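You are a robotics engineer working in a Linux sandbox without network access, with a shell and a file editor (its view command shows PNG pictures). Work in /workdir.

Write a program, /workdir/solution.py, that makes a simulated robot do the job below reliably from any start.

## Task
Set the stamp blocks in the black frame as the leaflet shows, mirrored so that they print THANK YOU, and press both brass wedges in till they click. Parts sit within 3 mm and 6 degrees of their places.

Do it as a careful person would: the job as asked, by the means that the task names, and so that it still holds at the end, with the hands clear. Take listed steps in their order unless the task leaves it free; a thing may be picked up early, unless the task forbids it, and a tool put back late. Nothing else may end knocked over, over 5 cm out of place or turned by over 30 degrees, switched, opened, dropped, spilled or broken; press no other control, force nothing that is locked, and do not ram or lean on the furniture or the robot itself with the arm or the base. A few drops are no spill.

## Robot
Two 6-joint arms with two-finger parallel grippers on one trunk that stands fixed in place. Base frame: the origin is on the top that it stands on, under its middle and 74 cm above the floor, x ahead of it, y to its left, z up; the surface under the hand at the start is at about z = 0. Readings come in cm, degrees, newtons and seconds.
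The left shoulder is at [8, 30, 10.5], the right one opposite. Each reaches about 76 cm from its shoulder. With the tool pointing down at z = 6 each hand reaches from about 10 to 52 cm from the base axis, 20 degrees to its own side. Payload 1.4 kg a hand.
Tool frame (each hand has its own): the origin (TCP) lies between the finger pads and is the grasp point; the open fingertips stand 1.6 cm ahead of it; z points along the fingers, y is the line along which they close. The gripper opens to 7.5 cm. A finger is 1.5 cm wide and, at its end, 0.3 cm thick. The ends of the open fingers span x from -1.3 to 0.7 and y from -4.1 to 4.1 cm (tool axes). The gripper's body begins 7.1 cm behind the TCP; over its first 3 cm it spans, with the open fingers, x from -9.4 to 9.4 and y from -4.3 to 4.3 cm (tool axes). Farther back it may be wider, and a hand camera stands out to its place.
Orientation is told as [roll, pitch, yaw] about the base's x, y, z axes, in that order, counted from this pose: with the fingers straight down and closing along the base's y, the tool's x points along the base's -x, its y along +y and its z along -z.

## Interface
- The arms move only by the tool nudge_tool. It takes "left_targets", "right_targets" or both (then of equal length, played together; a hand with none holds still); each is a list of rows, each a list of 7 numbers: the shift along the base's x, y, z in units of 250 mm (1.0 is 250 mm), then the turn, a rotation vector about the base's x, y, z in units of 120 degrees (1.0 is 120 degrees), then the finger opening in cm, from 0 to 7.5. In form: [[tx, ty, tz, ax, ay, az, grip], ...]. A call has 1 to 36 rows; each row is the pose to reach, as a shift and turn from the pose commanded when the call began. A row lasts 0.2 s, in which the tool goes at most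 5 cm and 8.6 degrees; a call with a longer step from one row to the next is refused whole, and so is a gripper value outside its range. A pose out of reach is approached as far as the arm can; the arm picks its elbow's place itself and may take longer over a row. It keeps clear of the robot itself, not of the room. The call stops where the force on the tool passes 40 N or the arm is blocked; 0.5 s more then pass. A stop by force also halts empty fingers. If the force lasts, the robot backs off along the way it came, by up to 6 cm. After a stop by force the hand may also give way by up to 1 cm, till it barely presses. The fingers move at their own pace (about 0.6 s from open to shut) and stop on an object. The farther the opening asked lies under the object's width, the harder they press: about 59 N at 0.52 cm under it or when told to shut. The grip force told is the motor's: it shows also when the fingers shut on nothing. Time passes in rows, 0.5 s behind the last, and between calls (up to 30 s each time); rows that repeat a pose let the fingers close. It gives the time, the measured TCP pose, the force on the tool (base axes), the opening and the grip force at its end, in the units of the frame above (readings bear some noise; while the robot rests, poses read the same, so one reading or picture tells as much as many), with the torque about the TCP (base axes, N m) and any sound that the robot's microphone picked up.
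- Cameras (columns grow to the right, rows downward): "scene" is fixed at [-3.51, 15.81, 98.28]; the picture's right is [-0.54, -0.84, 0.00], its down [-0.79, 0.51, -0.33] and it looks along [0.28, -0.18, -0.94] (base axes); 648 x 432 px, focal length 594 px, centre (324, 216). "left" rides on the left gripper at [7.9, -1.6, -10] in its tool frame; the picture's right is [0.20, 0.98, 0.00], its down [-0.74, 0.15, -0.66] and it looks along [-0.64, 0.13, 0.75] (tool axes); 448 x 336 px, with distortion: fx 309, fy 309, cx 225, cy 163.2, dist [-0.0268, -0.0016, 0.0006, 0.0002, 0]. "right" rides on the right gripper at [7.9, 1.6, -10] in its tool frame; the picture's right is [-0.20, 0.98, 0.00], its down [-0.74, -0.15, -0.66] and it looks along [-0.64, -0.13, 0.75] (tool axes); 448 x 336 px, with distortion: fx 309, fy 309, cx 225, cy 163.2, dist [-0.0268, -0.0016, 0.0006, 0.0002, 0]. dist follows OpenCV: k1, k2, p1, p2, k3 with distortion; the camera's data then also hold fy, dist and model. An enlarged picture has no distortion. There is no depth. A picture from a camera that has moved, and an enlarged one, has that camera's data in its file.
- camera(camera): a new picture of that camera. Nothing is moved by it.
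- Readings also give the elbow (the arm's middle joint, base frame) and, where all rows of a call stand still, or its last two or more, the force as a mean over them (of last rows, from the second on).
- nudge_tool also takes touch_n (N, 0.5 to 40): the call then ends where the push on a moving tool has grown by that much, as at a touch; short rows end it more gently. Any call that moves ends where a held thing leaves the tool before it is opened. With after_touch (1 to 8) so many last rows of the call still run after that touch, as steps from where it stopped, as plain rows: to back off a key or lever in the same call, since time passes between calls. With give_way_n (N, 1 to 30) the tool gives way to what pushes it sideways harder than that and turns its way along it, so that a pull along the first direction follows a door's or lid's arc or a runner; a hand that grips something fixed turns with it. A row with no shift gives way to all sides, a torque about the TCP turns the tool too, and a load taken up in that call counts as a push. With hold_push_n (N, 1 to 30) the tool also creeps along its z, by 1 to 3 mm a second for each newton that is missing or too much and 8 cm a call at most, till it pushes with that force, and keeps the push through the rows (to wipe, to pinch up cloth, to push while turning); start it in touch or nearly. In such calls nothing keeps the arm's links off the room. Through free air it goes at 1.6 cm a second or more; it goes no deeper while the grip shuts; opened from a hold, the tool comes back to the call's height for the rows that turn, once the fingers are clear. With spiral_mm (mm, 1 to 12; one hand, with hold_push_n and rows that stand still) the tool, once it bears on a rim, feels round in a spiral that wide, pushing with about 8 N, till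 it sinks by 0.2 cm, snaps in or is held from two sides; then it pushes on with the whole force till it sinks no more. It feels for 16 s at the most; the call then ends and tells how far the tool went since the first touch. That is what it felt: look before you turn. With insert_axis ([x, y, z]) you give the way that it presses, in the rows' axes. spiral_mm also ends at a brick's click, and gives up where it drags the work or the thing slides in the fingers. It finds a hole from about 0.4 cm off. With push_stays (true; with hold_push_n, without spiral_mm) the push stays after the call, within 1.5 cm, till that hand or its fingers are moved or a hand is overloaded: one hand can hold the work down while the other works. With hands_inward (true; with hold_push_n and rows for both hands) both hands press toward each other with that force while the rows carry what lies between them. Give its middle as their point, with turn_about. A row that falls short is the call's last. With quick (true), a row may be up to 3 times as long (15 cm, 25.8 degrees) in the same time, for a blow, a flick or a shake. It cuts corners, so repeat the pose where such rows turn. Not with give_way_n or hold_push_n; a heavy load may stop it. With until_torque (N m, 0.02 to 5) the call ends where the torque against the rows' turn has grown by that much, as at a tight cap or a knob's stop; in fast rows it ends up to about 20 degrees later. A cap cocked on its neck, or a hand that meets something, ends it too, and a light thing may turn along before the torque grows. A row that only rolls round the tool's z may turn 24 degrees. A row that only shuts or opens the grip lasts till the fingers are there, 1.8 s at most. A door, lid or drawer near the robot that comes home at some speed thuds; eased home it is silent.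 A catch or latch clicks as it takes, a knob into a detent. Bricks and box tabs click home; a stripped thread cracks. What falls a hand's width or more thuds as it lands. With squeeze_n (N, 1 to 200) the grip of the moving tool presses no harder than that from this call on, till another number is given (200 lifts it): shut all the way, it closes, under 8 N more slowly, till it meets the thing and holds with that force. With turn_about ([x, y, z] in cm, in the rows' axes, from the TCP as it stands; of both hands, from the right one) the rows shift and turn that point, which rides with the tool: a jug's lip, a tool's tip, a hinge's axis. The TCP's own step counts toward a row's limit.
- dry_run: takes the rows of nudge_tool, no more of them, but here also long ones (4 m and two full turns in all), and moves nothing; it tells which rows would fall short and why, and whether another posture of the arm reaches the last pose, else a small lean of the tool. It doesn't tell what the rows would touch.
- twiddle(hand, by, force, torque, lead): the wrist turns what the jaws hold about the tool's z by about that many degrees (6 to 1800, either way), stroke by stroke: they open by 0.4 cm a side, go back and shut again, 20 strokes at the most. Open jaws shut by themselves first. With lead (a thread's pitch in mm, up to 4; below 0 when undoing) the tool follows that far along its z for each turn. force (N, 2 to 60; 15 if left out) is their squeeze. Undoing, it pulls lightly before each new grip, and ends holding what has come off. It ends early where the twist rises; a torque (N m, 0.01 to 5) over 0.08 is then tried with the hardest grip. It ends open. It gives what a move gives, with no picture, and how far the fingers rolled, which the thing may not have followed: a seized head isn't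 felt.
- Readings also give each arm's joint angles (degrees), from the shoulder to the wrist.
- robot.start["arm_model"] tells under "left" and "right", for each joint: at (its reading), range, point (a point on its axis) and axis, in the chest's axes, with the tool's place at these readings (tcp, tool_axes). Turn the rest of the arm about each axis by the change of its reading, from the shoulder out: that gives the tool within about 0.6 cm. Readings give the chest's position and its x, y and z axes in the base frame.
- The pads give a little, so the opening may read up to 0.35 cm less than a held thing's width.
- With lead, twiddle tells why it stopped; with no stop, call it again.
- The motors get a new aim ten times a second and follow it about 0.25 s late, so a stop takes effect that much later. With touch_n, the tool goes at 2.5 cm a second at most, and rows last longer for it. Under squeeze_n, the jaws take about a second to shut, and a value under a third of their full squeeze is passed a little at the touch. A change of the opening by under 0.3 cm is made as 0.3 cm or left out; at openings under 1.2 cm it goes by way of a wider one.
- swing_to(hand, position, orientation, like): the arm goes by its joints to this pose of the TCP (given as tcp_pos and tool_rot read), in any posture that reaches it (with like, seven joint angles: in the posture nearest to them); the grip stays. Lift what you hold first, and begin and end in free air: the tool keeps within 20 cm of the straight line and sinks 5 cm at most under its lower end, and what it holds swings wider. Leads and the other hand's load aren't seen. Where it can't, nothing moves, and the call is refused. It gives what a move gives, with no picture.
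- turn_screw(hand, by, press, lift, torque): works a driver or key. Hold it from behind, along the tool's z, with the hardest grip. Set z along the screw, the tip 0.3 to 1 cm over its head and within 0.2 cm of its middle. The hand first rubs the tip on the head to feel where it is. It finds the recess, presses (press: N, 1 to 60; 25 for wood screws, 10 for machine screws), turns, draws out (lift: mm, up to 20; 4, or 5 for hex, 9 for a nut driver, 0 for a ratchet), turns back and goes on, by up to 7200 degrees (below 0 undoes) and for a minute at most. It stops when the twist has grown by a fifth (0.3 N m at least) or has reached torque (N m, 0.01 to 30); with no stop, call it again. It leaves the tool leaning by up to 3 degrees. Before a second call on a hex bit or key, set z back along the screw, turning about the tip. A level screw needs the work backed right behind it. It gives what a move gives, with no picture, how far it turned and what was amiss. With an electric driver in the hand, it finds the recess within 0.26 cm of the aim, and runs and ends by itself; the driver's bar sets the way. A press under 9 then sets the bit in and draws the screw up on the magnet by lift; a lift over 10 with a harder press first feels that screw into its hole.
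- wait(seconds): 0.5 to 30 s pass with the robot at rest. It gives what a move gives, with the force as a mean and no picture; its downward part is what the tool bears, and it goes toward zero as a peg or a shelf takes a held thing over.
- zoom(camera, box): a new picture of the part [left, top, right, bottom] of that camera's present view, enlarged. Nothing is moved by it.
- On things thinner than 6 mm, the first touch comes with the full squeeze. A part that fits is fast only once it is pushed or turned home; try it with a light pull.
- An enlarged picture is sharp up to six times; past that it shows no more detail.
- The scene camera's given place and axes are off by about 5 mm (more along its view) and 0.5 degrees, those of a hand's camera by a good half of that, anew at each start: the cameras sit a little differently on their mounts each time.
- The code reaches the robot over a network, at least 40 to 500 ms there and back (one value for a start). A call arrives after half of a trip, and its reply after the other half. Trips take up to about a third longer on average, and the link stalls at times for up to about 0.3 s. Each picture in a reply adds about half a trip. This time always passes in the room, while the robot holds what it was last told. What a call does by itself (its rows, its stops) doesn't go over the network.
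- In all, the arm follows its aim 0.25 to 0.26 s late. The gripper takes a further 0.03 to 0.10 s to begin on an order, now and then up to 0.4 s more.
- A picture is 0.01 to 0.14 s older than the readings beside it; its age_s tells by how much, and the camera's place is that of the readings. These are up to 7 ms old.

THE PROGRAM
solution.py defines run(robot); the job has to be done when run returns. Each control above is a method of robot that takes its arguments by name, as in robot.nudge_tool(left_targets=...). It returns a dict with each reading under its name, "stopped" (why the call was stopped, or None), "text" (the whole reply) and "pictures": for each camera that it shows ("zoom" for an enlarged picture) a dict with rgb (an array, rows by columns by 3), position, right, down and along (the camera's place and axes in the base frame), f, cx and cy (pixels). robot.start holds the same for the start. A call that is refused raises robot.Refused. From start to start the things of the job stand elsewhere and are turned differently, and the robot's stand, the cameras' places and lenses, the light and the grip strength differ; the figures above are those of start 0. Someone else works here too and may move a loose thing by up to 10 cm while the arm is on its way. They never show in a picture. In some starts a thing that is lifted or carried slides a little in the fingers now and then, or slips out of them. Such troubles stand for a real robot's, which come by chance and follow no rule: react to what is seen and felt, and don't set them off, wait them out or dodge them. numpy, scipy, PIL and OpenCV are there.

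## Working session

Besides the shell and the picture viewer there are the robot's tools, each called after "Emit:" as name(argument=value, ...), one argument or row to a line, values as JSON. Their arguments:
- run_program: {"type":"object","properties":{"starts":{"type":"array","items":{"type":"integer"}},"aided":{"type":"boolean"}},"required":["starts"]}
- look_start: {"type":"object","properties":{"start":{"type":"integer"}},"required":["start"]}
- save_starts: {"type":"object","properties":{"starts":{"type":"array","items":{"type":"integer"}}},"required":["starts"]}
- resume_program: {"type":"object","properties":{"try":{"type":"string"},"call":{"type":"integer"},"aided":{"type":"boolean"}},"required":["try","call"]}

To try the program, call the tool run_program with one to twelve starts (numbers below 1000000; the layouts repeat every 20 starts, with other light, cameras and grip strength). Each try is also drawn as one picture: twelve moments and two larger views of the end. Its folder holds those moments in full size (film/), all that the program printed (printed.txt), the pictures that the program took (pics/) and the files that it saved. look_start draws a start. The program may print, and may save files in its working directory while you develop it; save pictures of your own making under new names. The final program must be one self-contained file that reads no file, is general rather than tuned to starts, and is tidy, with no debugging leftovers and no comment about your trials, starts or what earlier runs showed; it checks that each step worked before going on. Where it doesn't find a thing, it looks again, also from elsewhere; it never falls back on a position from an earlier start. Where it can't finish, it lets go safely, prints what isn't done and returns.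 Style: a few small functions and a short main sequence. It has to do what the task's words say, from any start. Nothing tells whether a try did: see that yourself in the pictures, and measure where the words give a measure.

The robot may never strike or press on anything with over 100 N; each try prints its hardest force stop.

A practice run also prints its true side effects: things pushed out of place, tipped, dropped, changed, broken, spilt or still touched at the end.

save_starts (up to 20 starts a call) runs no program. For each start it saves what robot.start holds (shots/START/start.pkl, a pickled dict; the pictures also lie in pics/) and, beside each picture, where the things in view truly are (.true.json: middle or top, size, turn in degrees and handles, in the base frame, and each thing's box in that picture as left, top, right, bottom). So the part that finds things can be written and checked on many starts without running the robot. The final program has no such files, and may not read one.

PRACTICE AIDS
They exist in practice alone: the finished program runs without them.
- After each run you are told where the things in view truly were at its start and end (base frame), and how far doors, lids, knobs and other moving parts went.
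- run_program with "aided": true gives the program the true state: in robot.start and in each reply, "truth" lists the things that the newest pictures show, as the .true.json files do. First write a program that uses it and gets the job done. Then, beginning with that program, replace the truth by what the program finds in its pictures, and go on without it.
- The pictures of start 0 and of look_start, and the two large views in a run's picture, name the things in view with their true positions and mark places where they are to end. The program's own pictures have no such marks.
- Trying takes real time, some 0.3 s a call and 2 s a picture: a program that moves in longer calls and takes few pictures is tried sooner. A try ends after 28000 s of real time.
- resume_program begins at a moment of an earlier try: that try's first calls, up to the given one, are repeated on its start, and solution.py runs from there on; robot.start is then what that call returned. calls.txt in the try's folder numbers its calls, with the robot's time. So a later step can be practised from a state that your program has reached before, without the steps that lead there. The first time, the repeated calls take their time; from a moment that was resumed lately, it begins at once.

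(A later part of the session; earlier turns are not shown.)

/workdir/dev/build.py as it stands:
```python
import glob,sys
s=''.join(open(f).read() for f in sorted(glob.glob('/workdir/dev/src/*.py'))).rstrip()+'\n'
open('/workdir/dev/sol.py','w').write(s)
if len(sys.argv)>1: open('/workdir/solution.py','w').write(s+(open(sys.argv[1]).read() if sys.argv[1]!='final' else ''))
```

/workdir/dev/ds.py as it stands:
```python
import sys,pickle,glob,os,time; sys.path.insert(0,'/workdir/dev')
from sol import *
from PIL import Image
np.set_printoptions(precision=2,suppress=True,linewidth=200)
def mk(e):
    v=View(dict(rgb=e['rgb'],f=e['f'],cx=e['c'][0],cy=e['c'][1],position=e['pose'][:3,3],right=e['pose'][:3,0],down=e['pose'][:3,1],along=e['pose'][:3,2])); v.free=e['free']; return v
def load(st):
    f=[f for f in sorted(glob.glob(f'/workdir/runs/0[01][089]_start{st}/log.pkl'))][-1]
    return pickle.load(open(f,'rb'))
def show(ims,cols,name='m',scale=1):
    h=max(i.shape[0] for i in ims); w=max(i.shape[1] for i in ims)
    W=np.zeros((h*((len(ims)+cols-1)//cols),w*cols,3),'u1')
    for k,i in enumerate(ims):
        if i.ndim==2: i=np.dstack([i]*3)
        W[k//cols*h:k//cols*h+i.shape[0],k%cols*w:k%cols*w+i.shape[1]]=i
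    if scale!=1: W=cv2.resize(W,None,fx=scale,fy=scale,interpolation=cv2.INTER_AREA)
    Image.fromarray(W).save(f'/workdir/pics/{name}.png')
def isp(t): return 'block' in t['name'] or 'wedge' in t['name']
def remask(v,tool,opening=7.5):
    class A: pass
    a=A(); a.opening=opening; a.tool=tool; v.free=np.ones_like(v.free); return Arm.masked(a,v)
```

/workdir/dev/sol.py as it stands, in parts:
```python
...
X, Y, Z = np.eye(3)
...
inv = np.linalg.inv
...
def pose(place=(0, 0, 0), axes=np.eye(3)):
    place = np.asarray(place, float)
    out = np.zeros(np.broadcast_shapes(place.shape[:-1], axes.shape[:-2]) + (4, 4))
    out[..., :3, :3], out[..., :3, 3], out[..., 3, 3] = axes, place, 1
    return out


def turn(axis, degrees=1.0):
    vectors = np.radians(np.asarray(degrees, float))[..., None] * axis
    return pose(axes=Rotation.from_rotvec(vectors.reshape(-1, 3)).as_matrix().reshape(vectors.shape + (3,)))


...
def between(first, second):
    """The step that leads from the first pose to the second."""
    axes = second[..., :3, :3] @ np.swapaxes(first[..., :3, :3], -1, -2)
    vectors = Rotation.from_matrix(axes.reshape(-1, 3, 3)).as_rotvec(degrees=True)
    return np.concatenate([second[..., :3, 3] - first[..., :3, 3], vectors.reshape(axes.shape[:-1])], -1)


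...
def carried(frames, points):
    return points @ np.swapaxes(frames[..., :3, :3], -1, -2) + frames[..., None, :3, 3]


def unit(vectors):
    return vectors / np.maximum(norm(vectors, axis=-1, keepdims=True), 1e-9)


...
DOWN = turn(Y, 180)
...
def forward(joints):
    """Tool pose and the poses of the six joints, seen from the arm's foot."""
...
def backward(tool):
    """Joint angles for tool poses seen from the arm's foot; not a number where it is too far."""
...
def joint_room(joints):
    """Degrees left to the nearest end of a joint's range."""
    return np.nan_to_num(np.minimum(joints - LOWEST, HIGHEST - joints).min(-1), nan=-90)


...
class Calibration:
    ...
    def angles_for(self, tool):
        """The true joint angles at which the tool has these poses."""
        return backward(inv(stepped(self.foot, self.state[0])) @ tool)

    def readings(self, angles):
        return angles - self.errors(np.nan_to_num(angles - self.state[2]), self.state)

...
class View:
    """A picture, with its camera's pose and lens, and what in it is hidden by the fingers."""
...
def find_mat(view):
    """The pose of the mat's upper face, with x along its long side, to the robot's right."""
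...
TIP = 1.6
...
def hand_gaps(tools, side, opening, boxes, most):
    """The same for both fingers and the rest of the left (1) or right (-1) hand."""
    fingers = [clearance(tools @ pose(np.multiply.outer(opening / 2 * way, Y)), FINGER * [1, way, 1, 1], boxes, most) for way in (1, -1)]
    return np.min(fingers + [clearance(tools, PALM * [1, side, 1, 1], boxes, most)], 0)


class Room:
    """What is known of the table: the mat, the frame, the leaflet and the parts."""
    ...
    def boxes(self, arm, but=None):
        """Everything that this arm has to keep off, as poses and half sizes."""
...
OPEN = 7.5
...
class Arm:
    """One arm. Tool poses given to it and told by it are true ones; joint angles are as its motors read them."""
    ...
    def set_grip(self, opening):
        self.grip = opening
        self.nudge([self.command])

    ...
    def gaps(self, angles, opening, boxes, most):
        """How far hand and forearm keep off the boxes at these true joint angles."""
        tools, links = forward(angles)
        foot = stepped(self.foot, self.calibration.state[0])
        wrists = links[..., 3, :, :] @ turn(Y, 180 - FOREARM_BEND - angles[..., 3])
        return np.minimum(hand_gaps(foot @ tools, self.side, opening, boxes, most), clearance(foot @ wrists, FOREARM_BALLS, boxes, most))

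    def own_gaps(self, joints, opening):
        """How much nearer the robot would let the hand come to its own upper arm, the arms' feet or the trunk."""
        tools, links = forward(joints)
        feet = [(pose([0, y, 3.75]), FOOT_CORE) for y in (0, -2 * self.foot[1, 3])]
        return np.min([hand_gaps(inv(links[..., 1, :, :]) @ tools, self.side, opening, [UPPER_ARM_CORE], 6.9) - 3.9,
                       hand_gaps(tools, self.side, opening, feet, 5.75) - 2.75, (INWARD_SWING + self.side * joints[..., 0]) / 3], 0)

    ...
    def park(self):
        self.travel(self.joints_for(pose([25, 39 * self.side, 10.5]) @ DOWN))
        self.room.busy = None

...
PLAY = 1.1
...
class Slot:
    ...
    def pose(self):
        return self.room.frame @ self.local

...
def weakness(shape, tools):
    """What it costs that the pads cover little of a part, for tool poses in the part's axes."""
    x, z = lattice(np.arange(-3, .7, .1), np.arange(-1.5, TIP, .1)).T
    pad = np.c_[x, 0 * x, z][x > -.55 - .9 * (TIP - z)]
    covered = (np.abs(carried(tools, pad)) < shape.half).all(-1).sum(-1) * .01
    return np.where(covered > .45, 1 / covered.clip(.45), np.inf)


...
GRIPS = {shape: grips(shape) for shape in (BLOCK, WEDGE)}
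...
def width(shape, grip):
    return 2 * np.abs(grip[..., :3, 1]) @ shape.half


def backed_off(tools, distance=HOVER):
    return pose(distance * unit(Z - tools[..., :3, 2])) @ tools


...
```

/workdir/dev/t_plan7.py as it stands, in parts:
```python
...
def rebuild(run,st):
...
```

```bash
cd /workdir/dev && cat > t_plan9.py <<'E'
from t_plan import *
from t_plan7 import rebuild
def evalu(arm,p,G,op=None):
    room=arm.room; tools=p.pose@G; lean=np.degrees(np.arccos(-tools[:,2,2].clip(-1,1))); k=lean<60; tools,G=tools[k],G[k]
    A=arm.calibration.angles_for(np.array([tools,backed_off(tools)])); ok=joint_room(A-arm.calibration.state[2]).min(0)>3
    if not ok.any(): return None
    A,G,tools=A[:,ok],G[ok],tools[ok]; op=width(p.shape,G)+PLAY if op is None else np.full(len(G),op)
    g=arm.gaps(A[0],op,room.boxes(arm,p),.5); k=g>.12; A,G,op,tools=A[:,k],G[k],op[k],tools[k]
    if not k.any(): return None
    J=arm.calibration.readings(A); o=np.minimum(arm.own_gaps(J[0],op),arm.own_gaps(J[1],OPEN)); b=o.argmax()
    return '%.2f'%o[b],J[0,b].round(),'lean %.0f'%np.degrees(np.arccos(-tools[b,2,2])),'w %.1f'%op[b],int((o>o[b]-.3).sum())
if __name__=='__main__':
  for run in ('019_start6','022_start46'):
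    room,arms,p=rebuild(run,6); rng=np.random.default_rng(0); print(run,p.place,[(a.n,a.calibration.state[0,:3]) for a in arms])
    sq=GRIPS[p.shape]; n=60000
    for most in (16,25,35):
        G=sq[rng.integers(len(sq),size=n)]@pose(np.c_[rng.uniform(-.9,.9,n),np.zeros(n),np.ones(n)])@turn(unit(rng.normal(size=(n,3))),most*rng.uniform(.5,1,n))@pose(-Z)
        G=G[(p.pose@G)[:,2,2]<-.5]; G=G[np.concatenate([weakness(p.shape,g) for g in np.array_split(G,20)])<2.2]
        for arm in arms: print(most,arm.name,evalu(arm,p,G))
    top=p.place+Z*(np.abs(p.pose[2,:3])@p.shape.half); n=30000
    off=(rng.uniform(-1,1,(n,3))*(p.shape.half-.4))@p.pose[:3,:3].T*[1,1,0]
    T=pose(top+off)@turn(Z,rng.uniform(-180,180,n))@turn(Y,rng.uniform(0,50,n))@turn(Z,rng.uniform(-180,180,n))@DOWN@pose([-.07,0,-TIP])
    for arm in arms: print('drag',arm.name,evalu(arm,p,inv(p.pose)@T,0))
E
OMP_NUM_THREADS=1 python3 t_plan9.py
```

```text
019_start6 [  8.37 -18.61   1.  ] [(67, array([ 0.51, -0.41, -0.26])), (33, array([-1.42, -0.71, -0.14]))]
16 left ('-0.77', array([-83.,  20., 113.,  -1., -14.,   1.]), 'lean 47', 'w 4.1', 3)
16 right ('0.22', array([ 50., -13., 142.,  61.,   6., -26.]), 'lean 9', 'w 3.2', 7)
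25 left ('-0.26', array([-82.,  24., 105.,  10., -22., -10.]), 'lean 44', 'w 4.2', 7)
25 right ('0.25', array([ 49.,   9., 131.,  70.,   6., -25.]), 'lean 26', 'w 3.4', 21)
35 left ('-0.19', array([-82.,  19., 117.,  -8., -19.,   1.]), 'lean 52', 'w 4.2', 9)
35 right ('0.66', array([ 60., -11., 141.,  61.,   0., -22.]), 'lean 7', 'w 3.7', 10)
drag left ('0.41', array([ -75.,   36.,   83.,   51.,  -47., -106.]), 'lean 48', 'w 0.0', 26)
drag right ('0.77', array([ 78.,   4., 130.,  74.,   3.,  48.]), 'lean 23', 'w 0.0', 22)
022_start46 [  8.23 -17.67   1.  ] [(56, array([ 0.52,  0.58, -0.13])), (7, array([-0.78,  0.89,  0.57]))]
16 left ('-0.60', array([-83.,  24., 102.,  14., -13.,  11.]), 'lean 38', 'w 4.0', 2)
16 right ('0.17', array([ 44.,   3., 137.,  64.,  12., -24.]), 'lean 25', 'w 3.0', 12)
25 left ('-0.22', array([-81.,  24., 105.,   9., -22., -10.]), 'lean 44', 'w 4.2', 5)
25 right ('0.46', array([ 78.,  19., 125.,  73.,  -1.,  -0.]), 'lean 35', 'w 4.0', 3)
35 left ('-0.15', array([-81.,  20., 117.,  -9., -19.,   2.]), 'lean 52', 'w 4.2', 6)
35 right ('0.83', array([ 73.,  14., 127.,  70.,   1.,  -2.]), 'lean 30', 'w 4.0', 4)
drag left ('0.39', array([ -75.,   36.,   83.,   50.,  -47., -105.]), 'lean 48', 'w 0.0', 17)
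drag right ('0.55', array([ 71.,   0., 132.,  73.,  14.,  70.]), 'lean 28', 'w 0.0', 40)
```

```bash
cd /workdir && cat > dev/x_side.py <<'E'

import pickle, os
def run(robot):
    room = Room(find_mat(View(robot.start['pictures']['scene'])))
    arms = [Arm(robot, name, room) for name in ('left', 'right')]
    st = int(os.getcwd().split('start')[-1]); rng = np.random.default_rng(st); log = []
    for a in arms: a.park()
    for a in arms: a.set_grip(3.2)
    for k in range(1100):
        side = 1 if k % 2 else -1                    # the foot beside which the part lies
        a = arms[(side < 0) ^ (k % 6 > 3)]
        while True:
            n = 200
            T = pose(np.c_[rng.uniform(5.5, 11, n), np.full(n, 18.2 * side), rng.uniform(.4, 1.6, n)]) @ turn(Z, rng.uniform(-180, 180, n)) @ turn(Y, np.sqrt(rng.uniform(0, 1, n)) * 58) @ turn(Z, rng.uniform(-180, 180, n)) @ DOWN @ pose([0, 0, -TIP])
            Ts = pose(np.linspace(-4.1, 2.5, 23)[:, None, None] * Y * side) @ T
            q = backward(inv(a.foot) @ Ts)
            ok = (joint_room(q).min(0) > 2) & (hand_gaps(T, a.side, 3.2, [(pose(-9 * Z), (99, 99, 9))], 1) > .05)
            if ok.any(): q = q[:, ok.argmax()]; break
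        qs = np.r_[a.joints + np.linspace(0, 1, 14)[1:-1, None] * (q[0] - a.joints), q]
        steps = between(a.command, a.foot @ forward(qs)[0]) / np.repeat([25, 120], 3)
        try: t = robot.dry_run(**{a.name + '_targets': np.c_[steps, np.full(len(steps), 3.2)].tolist()})['text']
        except robot.Refused as e: t = 'REFUSED ' + str(e)
        log.append((a.name, side, qs, t))
    pickle.dump(log, open('dry.pkl', 'wb'))
E
python3 dev/build.py dev/x_side.py
```

```text
(no output)
```

Emit:
run_program(
  starts=[6,26,46],
  aided=true,
)

```text
start 6: the program ran to its end; ended at 506 s after 1104 calls; force stops 0; side effects: none; picture: runs/023_start6/film.png
truly, at the start (base frame, cm): letter block middle [37.4, -12.0, 1.3], turned -106.0 degrees; letter block middle [32.2, 10.4, 1.9], turned 139.0 degrees; letter block middle [30.3, -2.6, 1.9], turned -24.0 degrees; letter block middle [20.3, 18.4, 1.9], turned 122.0 degrees; letter block middle [15.7, 22.7, 1.9], turned -129.0 degrees; flower block middle [7.9, -18.2, 1.0], turned 97.0 degrees; letter block middle [27.0, 7.8, 1.9], turned -102.0 degrees; letter block middle [16.7, -10.0, 1.9], turned -51.0 degrees; letter block middle [21.5, -24.1, 1.9], turned 169.0 degrees; heart block middle [31.9, -26.6, 0.8], turned 135.0 degrees; brass wedge middle [11.4, 20.1, 1.3], turned -142.0 degrees; brass wedge middle [15.0, 11.7, 1.3], turned -45.0 degrees; leaflet middle [52.8, -2.9, 13.3], turned -98.0 degrees; craft mat middle [22.5, -1.0, 0.3], turned -90.0 degrees; stamp frame middle [21.0, -1.0, 1.7], turned -90.0 degrees
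truly, at the end (base frame, cm): letter block middle [37.4, -12.0, 1.3], turned -106.0 degrees; letter block middle [32.2, 10.4, 1.9], turned 139.0 degrees; letter block middle [30.3, -2.6, 1.9], turned -24.0 degrees; letter block middle [20.3, 18.4, 1.9], turned 122.0 degrees; letter block middle [15.7, 22.7, 1.9], turned -129.0 degrees; flower block middle [7.9, -18.2, 1.0], turned 97.0 degrees; letter block middle [27.0, 7.8, 1.9], turned -102.0 degrees; letter block middle [16.7, -10.0, 1.9], turned -51.0 degrees; letter block middle [21.5, -24.1, 1.9], turned 169.0 degrees; heart block middle [31.9, -26.6, 0.8], turned 135.0 degrees; brass wedge middle [11.4, 20.1, 1.3], turned -142.0 degrees; brass wedge middle [15.0, 11.7, 1.3], turned -45.0 degrees; stamp frame middle [21.0, -1.0, 1.7], turned -90.0 degrees; craft mat middle [22.5, -1.0, 0.3], turned -90.0 degrees

start 26: the program ran to its end; ended at 205 s after 1104 calls; force stops 0; side effects: none; picture: runs/023_start26/film.png
truly, at the start (base frame, cm): letter block middle [37.4, -12.0, 1.3], turned -106.0 degrees; letter block middle [30.3, -2.6, 1.9], turned -24.0 degrees; letter block middle [20.3, 18.4, 1.9], turned 122.0 degrees; flower block middle [7.9, -18.2, 1.0], turned 97.0 degrees; letter block middle [27.0, 7.8, 1.9], turned -102.0 degrees; letter block middle [16.7, -10.0, 1.9], turned -51.0 degrees; letter block middle [21.5, -24.1, 1.9], turned 169.0 degrees; heart block middle [31.9, -26.6, 0.8], turned 135.0 degrees; brass wedge middle [11.4, 20.1, 1.3], turned -142.0 degrees; brass wedge middle [15.0, 11.7, 1.3], turned -45.0 degrees; leaflet middle [52.8, -2.9, 13.3], turned -98.0 degrees; craft mat middle [22.5, -1.0, 0.3], turned -90.0 degrees; stamp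 frame middle [21.0, -1.0, 1.7], turned -90.0 degrees
truly, at the end (base frame, cm): letter block middle [37.4, -12.0, 1.3], turned -106.0 degrees; letter block middle [32.2, 10.4, 1.9], turned 139.0 degrees; letter block middle [30.3, -2.6, 1.9], turned -24.0 degrees; flower block middle [7.9, -18.2, 1.0], turned 97.0 degrees; letter block middle [16.7, -10.0, 1.9], turned -51.0 degrees; letter block middle [21.5, -24.1, 1.9], turned 169.0 degrees; heart block middle [31.9, -26.6, 0.8], turned 135.0 degrees; stamp frame middle [21.0, -1.0, 1.7], turned -90.0 degrees; craft mat middle [22.5, -1.0, 0.3], turned -90.0 degrees

start 46: the program ran to its end; ended at 435 s after 1104 calls; force stops 0; side effects: none; picture: runs/023_start46/film.png
truly, at the start (base frame, cm): letter block middle [37.4, -12.0, 1.3], turned -106.0 degrees; letter block middle [30.3, -2.6, 1.9], turned -24.0 degrees; letter block middle [20.3, 18.4, 1.9], turned 122.0 degrees; flower block middle [7.9, -18.2, 1.0], turned 97.0 degrees; letter block middle [27.0, 7.8, 1.9], turned -102.0 degrees; letter block middle [16.7, -10.0, 1.9], turned -51.0 degrees; letter block middle [21.5, -24.1, 1.9], turned 169.0 degrees; heart block middle [31.9, -26.6, 0.8], turned 135.0 degrees; brass wedge middle [11.4, 20.1, 1.3], turned -142.0 degrees; brass wedge middle [15.0, 11.7, 1.3], turned -45.0 degrees; leaflet middle [52.8, -2.9, 13.3], turned -98.0 degrees; craft mat middle [22.5, -1.0, 0.3], turned -90.0 degrees; stamp frame middle [21.0, -1.0, 1.7], turned -90.0 degrees
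truly, at the end (base frame, cm): letter block middle [37.4, -12.0, 1.3], turned -106.0 degrees; letter block middle [30.3, -2.6, 1.9], turned -24.0 degrees; flower block middle [7.9, -18.2, 1.0], turned 97.0 degrees; letter block middle [16.7, -10.0, 1.9], turned -51.0 degrees; letter block middle [21.5, -24.1, 1.9], turned 169.0 degrees; heart block middle [31.9, -26.6, 0.8], turned 135.0 degrees; stamp frame middle [21.0, -1.0, 1.7], turned -90.0 degrees; craft mat middle [22.5, -1.0, 0.3], turned -90.0 degrees
```

```bash
cd /workdir/dev; cat > t_side.py <<'E'
from ds import *
import re,collections
np.set_printoptions(precision=2,suppress=True,linewidth=220)
class R: start=pickle.load(open('/workdir/shots/0/start.pkl','rb'))
ARM=Arm(R,'left',None)
def data():
    out=[]; why=collections.Counter()
    for st in (6,26,46):
        for name,side,qs,t in pickle.load(open(f'../runs/023_start{st}/dry.pkl','rb')):
            m=np.ones(6) if name=='left' else np.array([-1,1,1,1,-1,-1])
            if 'REFUSED' in t: why[t[:60]]+=1; continue
            short=[]
            if 'every row' not in t:
                g=re.search(r'short: row ([^(]*)\((.*?);',t); short=[int(x) for x in re.findall(r'\d+',g.group(1))]; why[g.group(2)[7:].strip()]+=1
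            out.append(((name=='left')==(side==1),(qs*m)[12:],np.isin(np.arange(13,36),short)))
    return out,why
if __name__=='__main__':
    out,why=data(); print(why)
    for own in (True,False):
        D=[o for o in out if o[0]==own]; Q=np.array([o[1] for o in D]); B=np.array([o[2] for o in D])
        first=np.where(B.any(1),B.argmax(1),23); marg=(first-.5)*.3-4.1
        print('own' if own else 'across',len(D),'margin pct',np.percentile(marg,[0,25,50,75,90,97,99,100]))
        G=ARM.own_gaps(Q,3.2)
        for lo,hi in ((-9,-2),(-2,-1),(-1,-.5),(-.5,0),(0,.3),(.3,.6),(.6,1),(1,1.5),(1.5,9)):
            s=(G>lo)&(G<=hi); print('  ',lo,hi,s.sum(),'refused %.2f'%B[s].mean() if s.any() else '')
        T=forward(Q[:,14])[0]
        for i in np.argsort(-marg)[:22]: print('  m %.1f'%marg[i],Q[i,14].round(),'tip',carried(T[i],TIP*Z[None])[0].round(1),'z',T[i,:3,2],'y',T[i,:3,1],'model %.1f'%G[i,14])
E
OMP_NUM_THREADS=1 python3 t_side.py
```

```text
Counter({"the arm would meet the robot's body": 2977, 'joint 6 at its end (1 is at the shoulder)': 204, 'joint 4 at its end (1 is at the shoulder)': 13, 'the arm would meet the other arm': 10, 'joint 4, 6 at its end (1 is at the shoulder)': 1})
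own 2202 margin pct [-4.25 -4.25 -3.05 -0.65  0.85  2.35  2.65  2.65]
   -9 -2 22156 refused 0.91
   -2 -1 6345 refused 0.88
   -1 -0.5 2861 refused 0.80
   -0.5 0 2596 refused 0.41
   0 0.3 1435 refused 0.12
   0.3 0.6 1265 refused 0.02
   0.6 1 1591 refused 0.01
   1 1.5 1586 refused 0.00
   1.5 9 3488 refused 0.00
  m 2.7 [-61.  16. 125.  74.   3.  45.] tip [  4.  -11.7   1.3] z [-0.23  0.52 -0.82] y [0.34 0.84 0.43] model 0.6
  m 2.7 [-72.  14. 126.  71.   6.  29.] tip [  3.7 -11.7   1. ] z [-0.05  0.52 -0.85] y [0.72 0.61 0.33] model 1.2
  m 2.7 [-82.   4. 132.  69.  21.  55.] tip [  4.9 -11.7   1.3] z [ 0.31  0.44 -0.84] y [0.45 0.72 0.53] model -0.5
  m 2.7 [-68.  -5. 135.  64.   8.  36.] tip [  4.7 -11.7   1.5] z [ 0.04  0.28 -0.96] y [0.53 0.81 0.25] model 1.3
  m 2.7 [-44.  -4. 139.  61. -12.  23.] tip [  4.2 -11.7   1.1] z [-0.34  0.04 -0.94] y [ 0.32  0.94 -0.08] model 0.9
  m 2.7 [-72.  16. 124.  72.  10.  31.] tip [  4.7 -11.7   1.1] z [-0.    0.55 -0.83] y [0.69 0.6  0.4 ] model 1.9
  m 2.7 [-55.  -3. 138.  60.  -8.  15.] tip [  3.8 -11.7   0.6] z [-0.25  0.13 -0.96] y [ 0.63  0.78 -0.06] model 1.3
  m 2.7 [-86.  15. 126.  72.  20.  34.] tip [  4.8 -11.7   1.4] z [ 0.3   0.54 -0.79] y [0.75 0.37 0.54] model -1.5
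  m 2.7 [-55.   2. 132.  66.  -3.  23.] tip [  5.  -11.7   1.6] z [-0.23  0.24 -0.94] y [0.53 0.84 0.09] model 1.8
  m 2.7 [-41. -16. 145.  56. -14.  20.] tip [  4.3 -11.7   0.8] z [-0.23 -0.12 -0.97] y [ 0.33  0.92 -0.2 ] model 1.0
  m 2.7 [-44. -20. 147.  55. -10.  29.] tip [  4.5 -11.7   0.6] z [-0.15 -0.09 -0.98] y [ 0.26  0.96 -0.13] model 0.7
  m 2.7 [-69.  25. 120.  75.  -1.   1.] tip [  4.  -11.7   1. ] z [-0.25  0.59 -0.77] y [ 0.93  0.38 -0.  ] model 1.6
  m 2.7 [-39.   9. 134.  65. -17.  18.] tip [  4.1 -11.7   1.1] z [-0.53  0.06 -0.85] y [ 0.25  0.96 -0.09] model 1.0
  m 2.7 [-74.  16. 124.  74.  11.  37.] tip [  4.  -11.7   1.6] z [ 0.03  0.58 -0.81] y [0.64 0.62 0.46] model 1.1
  m 2.7 [-30.   3. 138.  63. -21.  20.] tip [  4.6 -11.7   1.5] z [-0.51 -0.11 -0.85] y [ 0.06  0.98 -0.16] model 0.9
  m 2.7 [-63.   6. 131.  66.   2.  25.] tip [  4.3 -11.7   0.7] z [-0.15  0.35 -0.92] y [0.64 0.75 0.18] model 1.7
  m 2.7 [-49.   4. 134.  64.  -5.  35.] tip [  4.5 -11.7   0.6] z [-0.31  0.23 -0.92] y [0.25 0.96 0.15] model 1.2
  m 2.7 [-65.  17. 124.  72.  -1.  17.] tip [  3.8 -11.7   1.3] z [-0.24  0.5  -0.83] y [0.76 0.63 0.16] model 1.4
  m 2.7 [-56.  14. 128.  68.  -8.  10.] tip [  3.9 -11.7   0.7] z [-0.39  0.33 -0.86] y [ 0.69  0.72 -0.04] model 1.8
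  m 2.7 [-60.  20. 124.  72.  -8.  13.] tip [  2.8 -11.7   1.2] z [-0.42  0.45 -0.79] y [0.7  0.71 0.03] model 0.7
  m 2.7 [-73.  20. 123.  74.   6.  27.] tip [  3.3 -11.7   1. ] z [-0.08  0.6  -0.8 ] y [0.76 0.56 0.34] model 1.1
  m 2.7 [-64.   6. 130.  67.   1.  18.] tip [  4.3 -11.7   1.3] z [-0.16  0.35 -0.92] y [0.74 0.66 0.13] model 1.8
across 1098 margin pct [-4.25 -4.25 -1.85 -0.35  0.85  2.35  2.65  2.65]
   -9 -2 14390 refused 0.83
   -2 -1 3811 refused 0.75
   -1 -0.5 1478 refused 0.62
   -0.5 0 1345 refused 0.26
   0 0.3 673 refused 0.07
   0.3 0.6 639 refused 0.09
   0.6 1 715 refused 0.07
   1 1.5 754 refused 0.03
   1.5 9 1424 refused 0.02
  m 2.7 [-69.  35.  94.  32. -28.  89.] tip [  5.  -48.3   1.5] z [-0.34 -0.44 -0.83] y [-0.32  0.89 -0.34] model 1.3
  m 2.7 [-74.  45.  71.  57. -41. -79.] tip [  4.7 -48.3   0.5] z [-0.61 -0.28 -0.74] y [ 0.41 -0.91  0.01] model 0.6
  m 2.7 [-78.  20. 122.  -1.  -4. 114.] tip [  4.8 -48.3   1.3] z [ 0.06 -0.63 -0.77] y [-0.55  0.63 -0.55] model 1.0
  m 2.7 [-68.  39.  90.  38. -35. 100.] tip [  4.4 -48.3   0.8] z [-0.47 -0.38 -0.8 ] y [-0.5   0.86 -0.12] model 1.6
  m 2.7 [-76.  50.  57.  71. -36. -84.] tip [  4.8 -48.3   1.4] z [-0.56 -0.18 -0.81] y [ 0.32 -0.95 -0.02] model 0.4
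  m 2.7 [-70.  56.  56.  78. -31. 107.] tip [  4.  -48.3   1. ] z [-0.54 -0.04 -0.84] y [-0.56  0.77  0.31] model 1.7
  m 2.7 [-71.  47.  70.  61. -23.  97.] tip [  4.5 -48.3   0.6] z [-0.35 -0.16 -0.92] y [-0.42  0.91  0.01] model 1.6
  m 2.7 [-70.  45.  78.  52. -34.  91.] tip [  3.3 -48.3   0.7] z [-0.49 -0.26 -0.83] y [-0.36  0.93 -0.08] model 0.6
  m 2.7 [-79.  49.  56.  73.  -0.  95.] tip [  5.  -48.3   1.4] z [ 0.01 -0.03 -1.  ] y [-0.27  0.96 -0.03] model 0.7
  m 2.7 [-70.  49.  67.  66. -29. 104.] tip [  3.9 -48.3   0.8] z [-0.46 -0.13 -0.88] y [-0.52  0.84  0.16] model 1.5
  m 2.7 [-72.  36.  88.  41. -19.  91.] tip [  4.7 -48.3   0.9] z [-0.24 -0.34 -0.91] y [-0.31  0.92 -0.26] model 1.3
  m 2.7 [-76.  44.  69.  61.  -9.  92.] tip [  5.  -48.3   1.1] z [-0.12 -0.14 -0.98] y [-0.28  0.95 -0.1 ] model 1.2
  m 2.7 [-68.  53.  62.  59. -38.  39.] tip [  4.9 -48.3   1.3] z [-0.54 -0.31 -0.78] y [ 0.35  0.77 -0.54] model 0.7
  m 2.7 [-70.  53.  61.  70. -31.  94.] tip [  3.4 -48.3   1.2] z [-0.51 -0.11 -0.85] y [-0.4   0.91  0.12] model 0.7
  m 2.7 [-77.  35.  83.  46.  -5.  86.] tip [  4.9 -48.3   1.3] z [-0.02 -0.28 -0.96] y [-0.14  0.95 -0.28] model 0.8
  m 2.7 [-72.  47.  68.  66. -26. 110.] tip [  3.6 -48.3   1.2] z [-0.42 -0.11 -0.9 ] y [-0.58  0.8   0.17] model 1.1
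  m 2.7 [-77.  23. 113.  10.  -7.  96.] tip [  5.  -48.3   1.3] z [ 0.02 -0.58 -0.82] y [-0.29  0.78 -0.56] model 1.2
  m 2.7 [-73.  26. 110.  14. -22. 110.] tip [  3.7 -48.3   1.5] z [-0.22 -0.54 -0.81] y [-0.56  0.75 -0.35] model 0.8
  m 2.7 [-72.  41.  79.  50. -23.  87.] tip [  4.3 -48.3   1.2] z [-0.31 -0.28 -0.91] y [-0.25  0.95 -0.2 ] model 0.8
  m 2.7 [-69.  53.  62.  61. -57. -51.] tip [  4.  -48.3   1.4] z [-0.77 -0.34 -0.54] y [ 0.61 -0.65 -0.46] model 1.4
  m 2.7 [-73.  46.  68.  57. -44. -60.] tip [  4.7 -48.3   1.1] z [-0.63 -0.32 -0.7 ] y [ 0.62 -0.76 -0.21] model 1.5
  m 2.7 [-69.  55.  59.  72. -34.  88.] tip [  3.3 -48.3   1.2] z [-0.56 -0.12 -0.82] y [-0.32  0.94  0.08] model 0.5
```

```bash
cd /workdir; ls; wc -l dev/src/*.py
```

```text
dev
pics
runs
shots
solution.py
start0
   64 dev/src/a_head.py
  123 dev/src/b_kin.py
  171 dev/src/c_view.py
  347 dev/src/d_parts.py
  122 dev/src/e_room.py
  245 dev/src/f_arm.py
  107 dev/src/g_scan.py
  145 dev/src/h_plan.py
  223 dev/src/i_work.py
   39 dev/src/j_main.py
 1586 total
```

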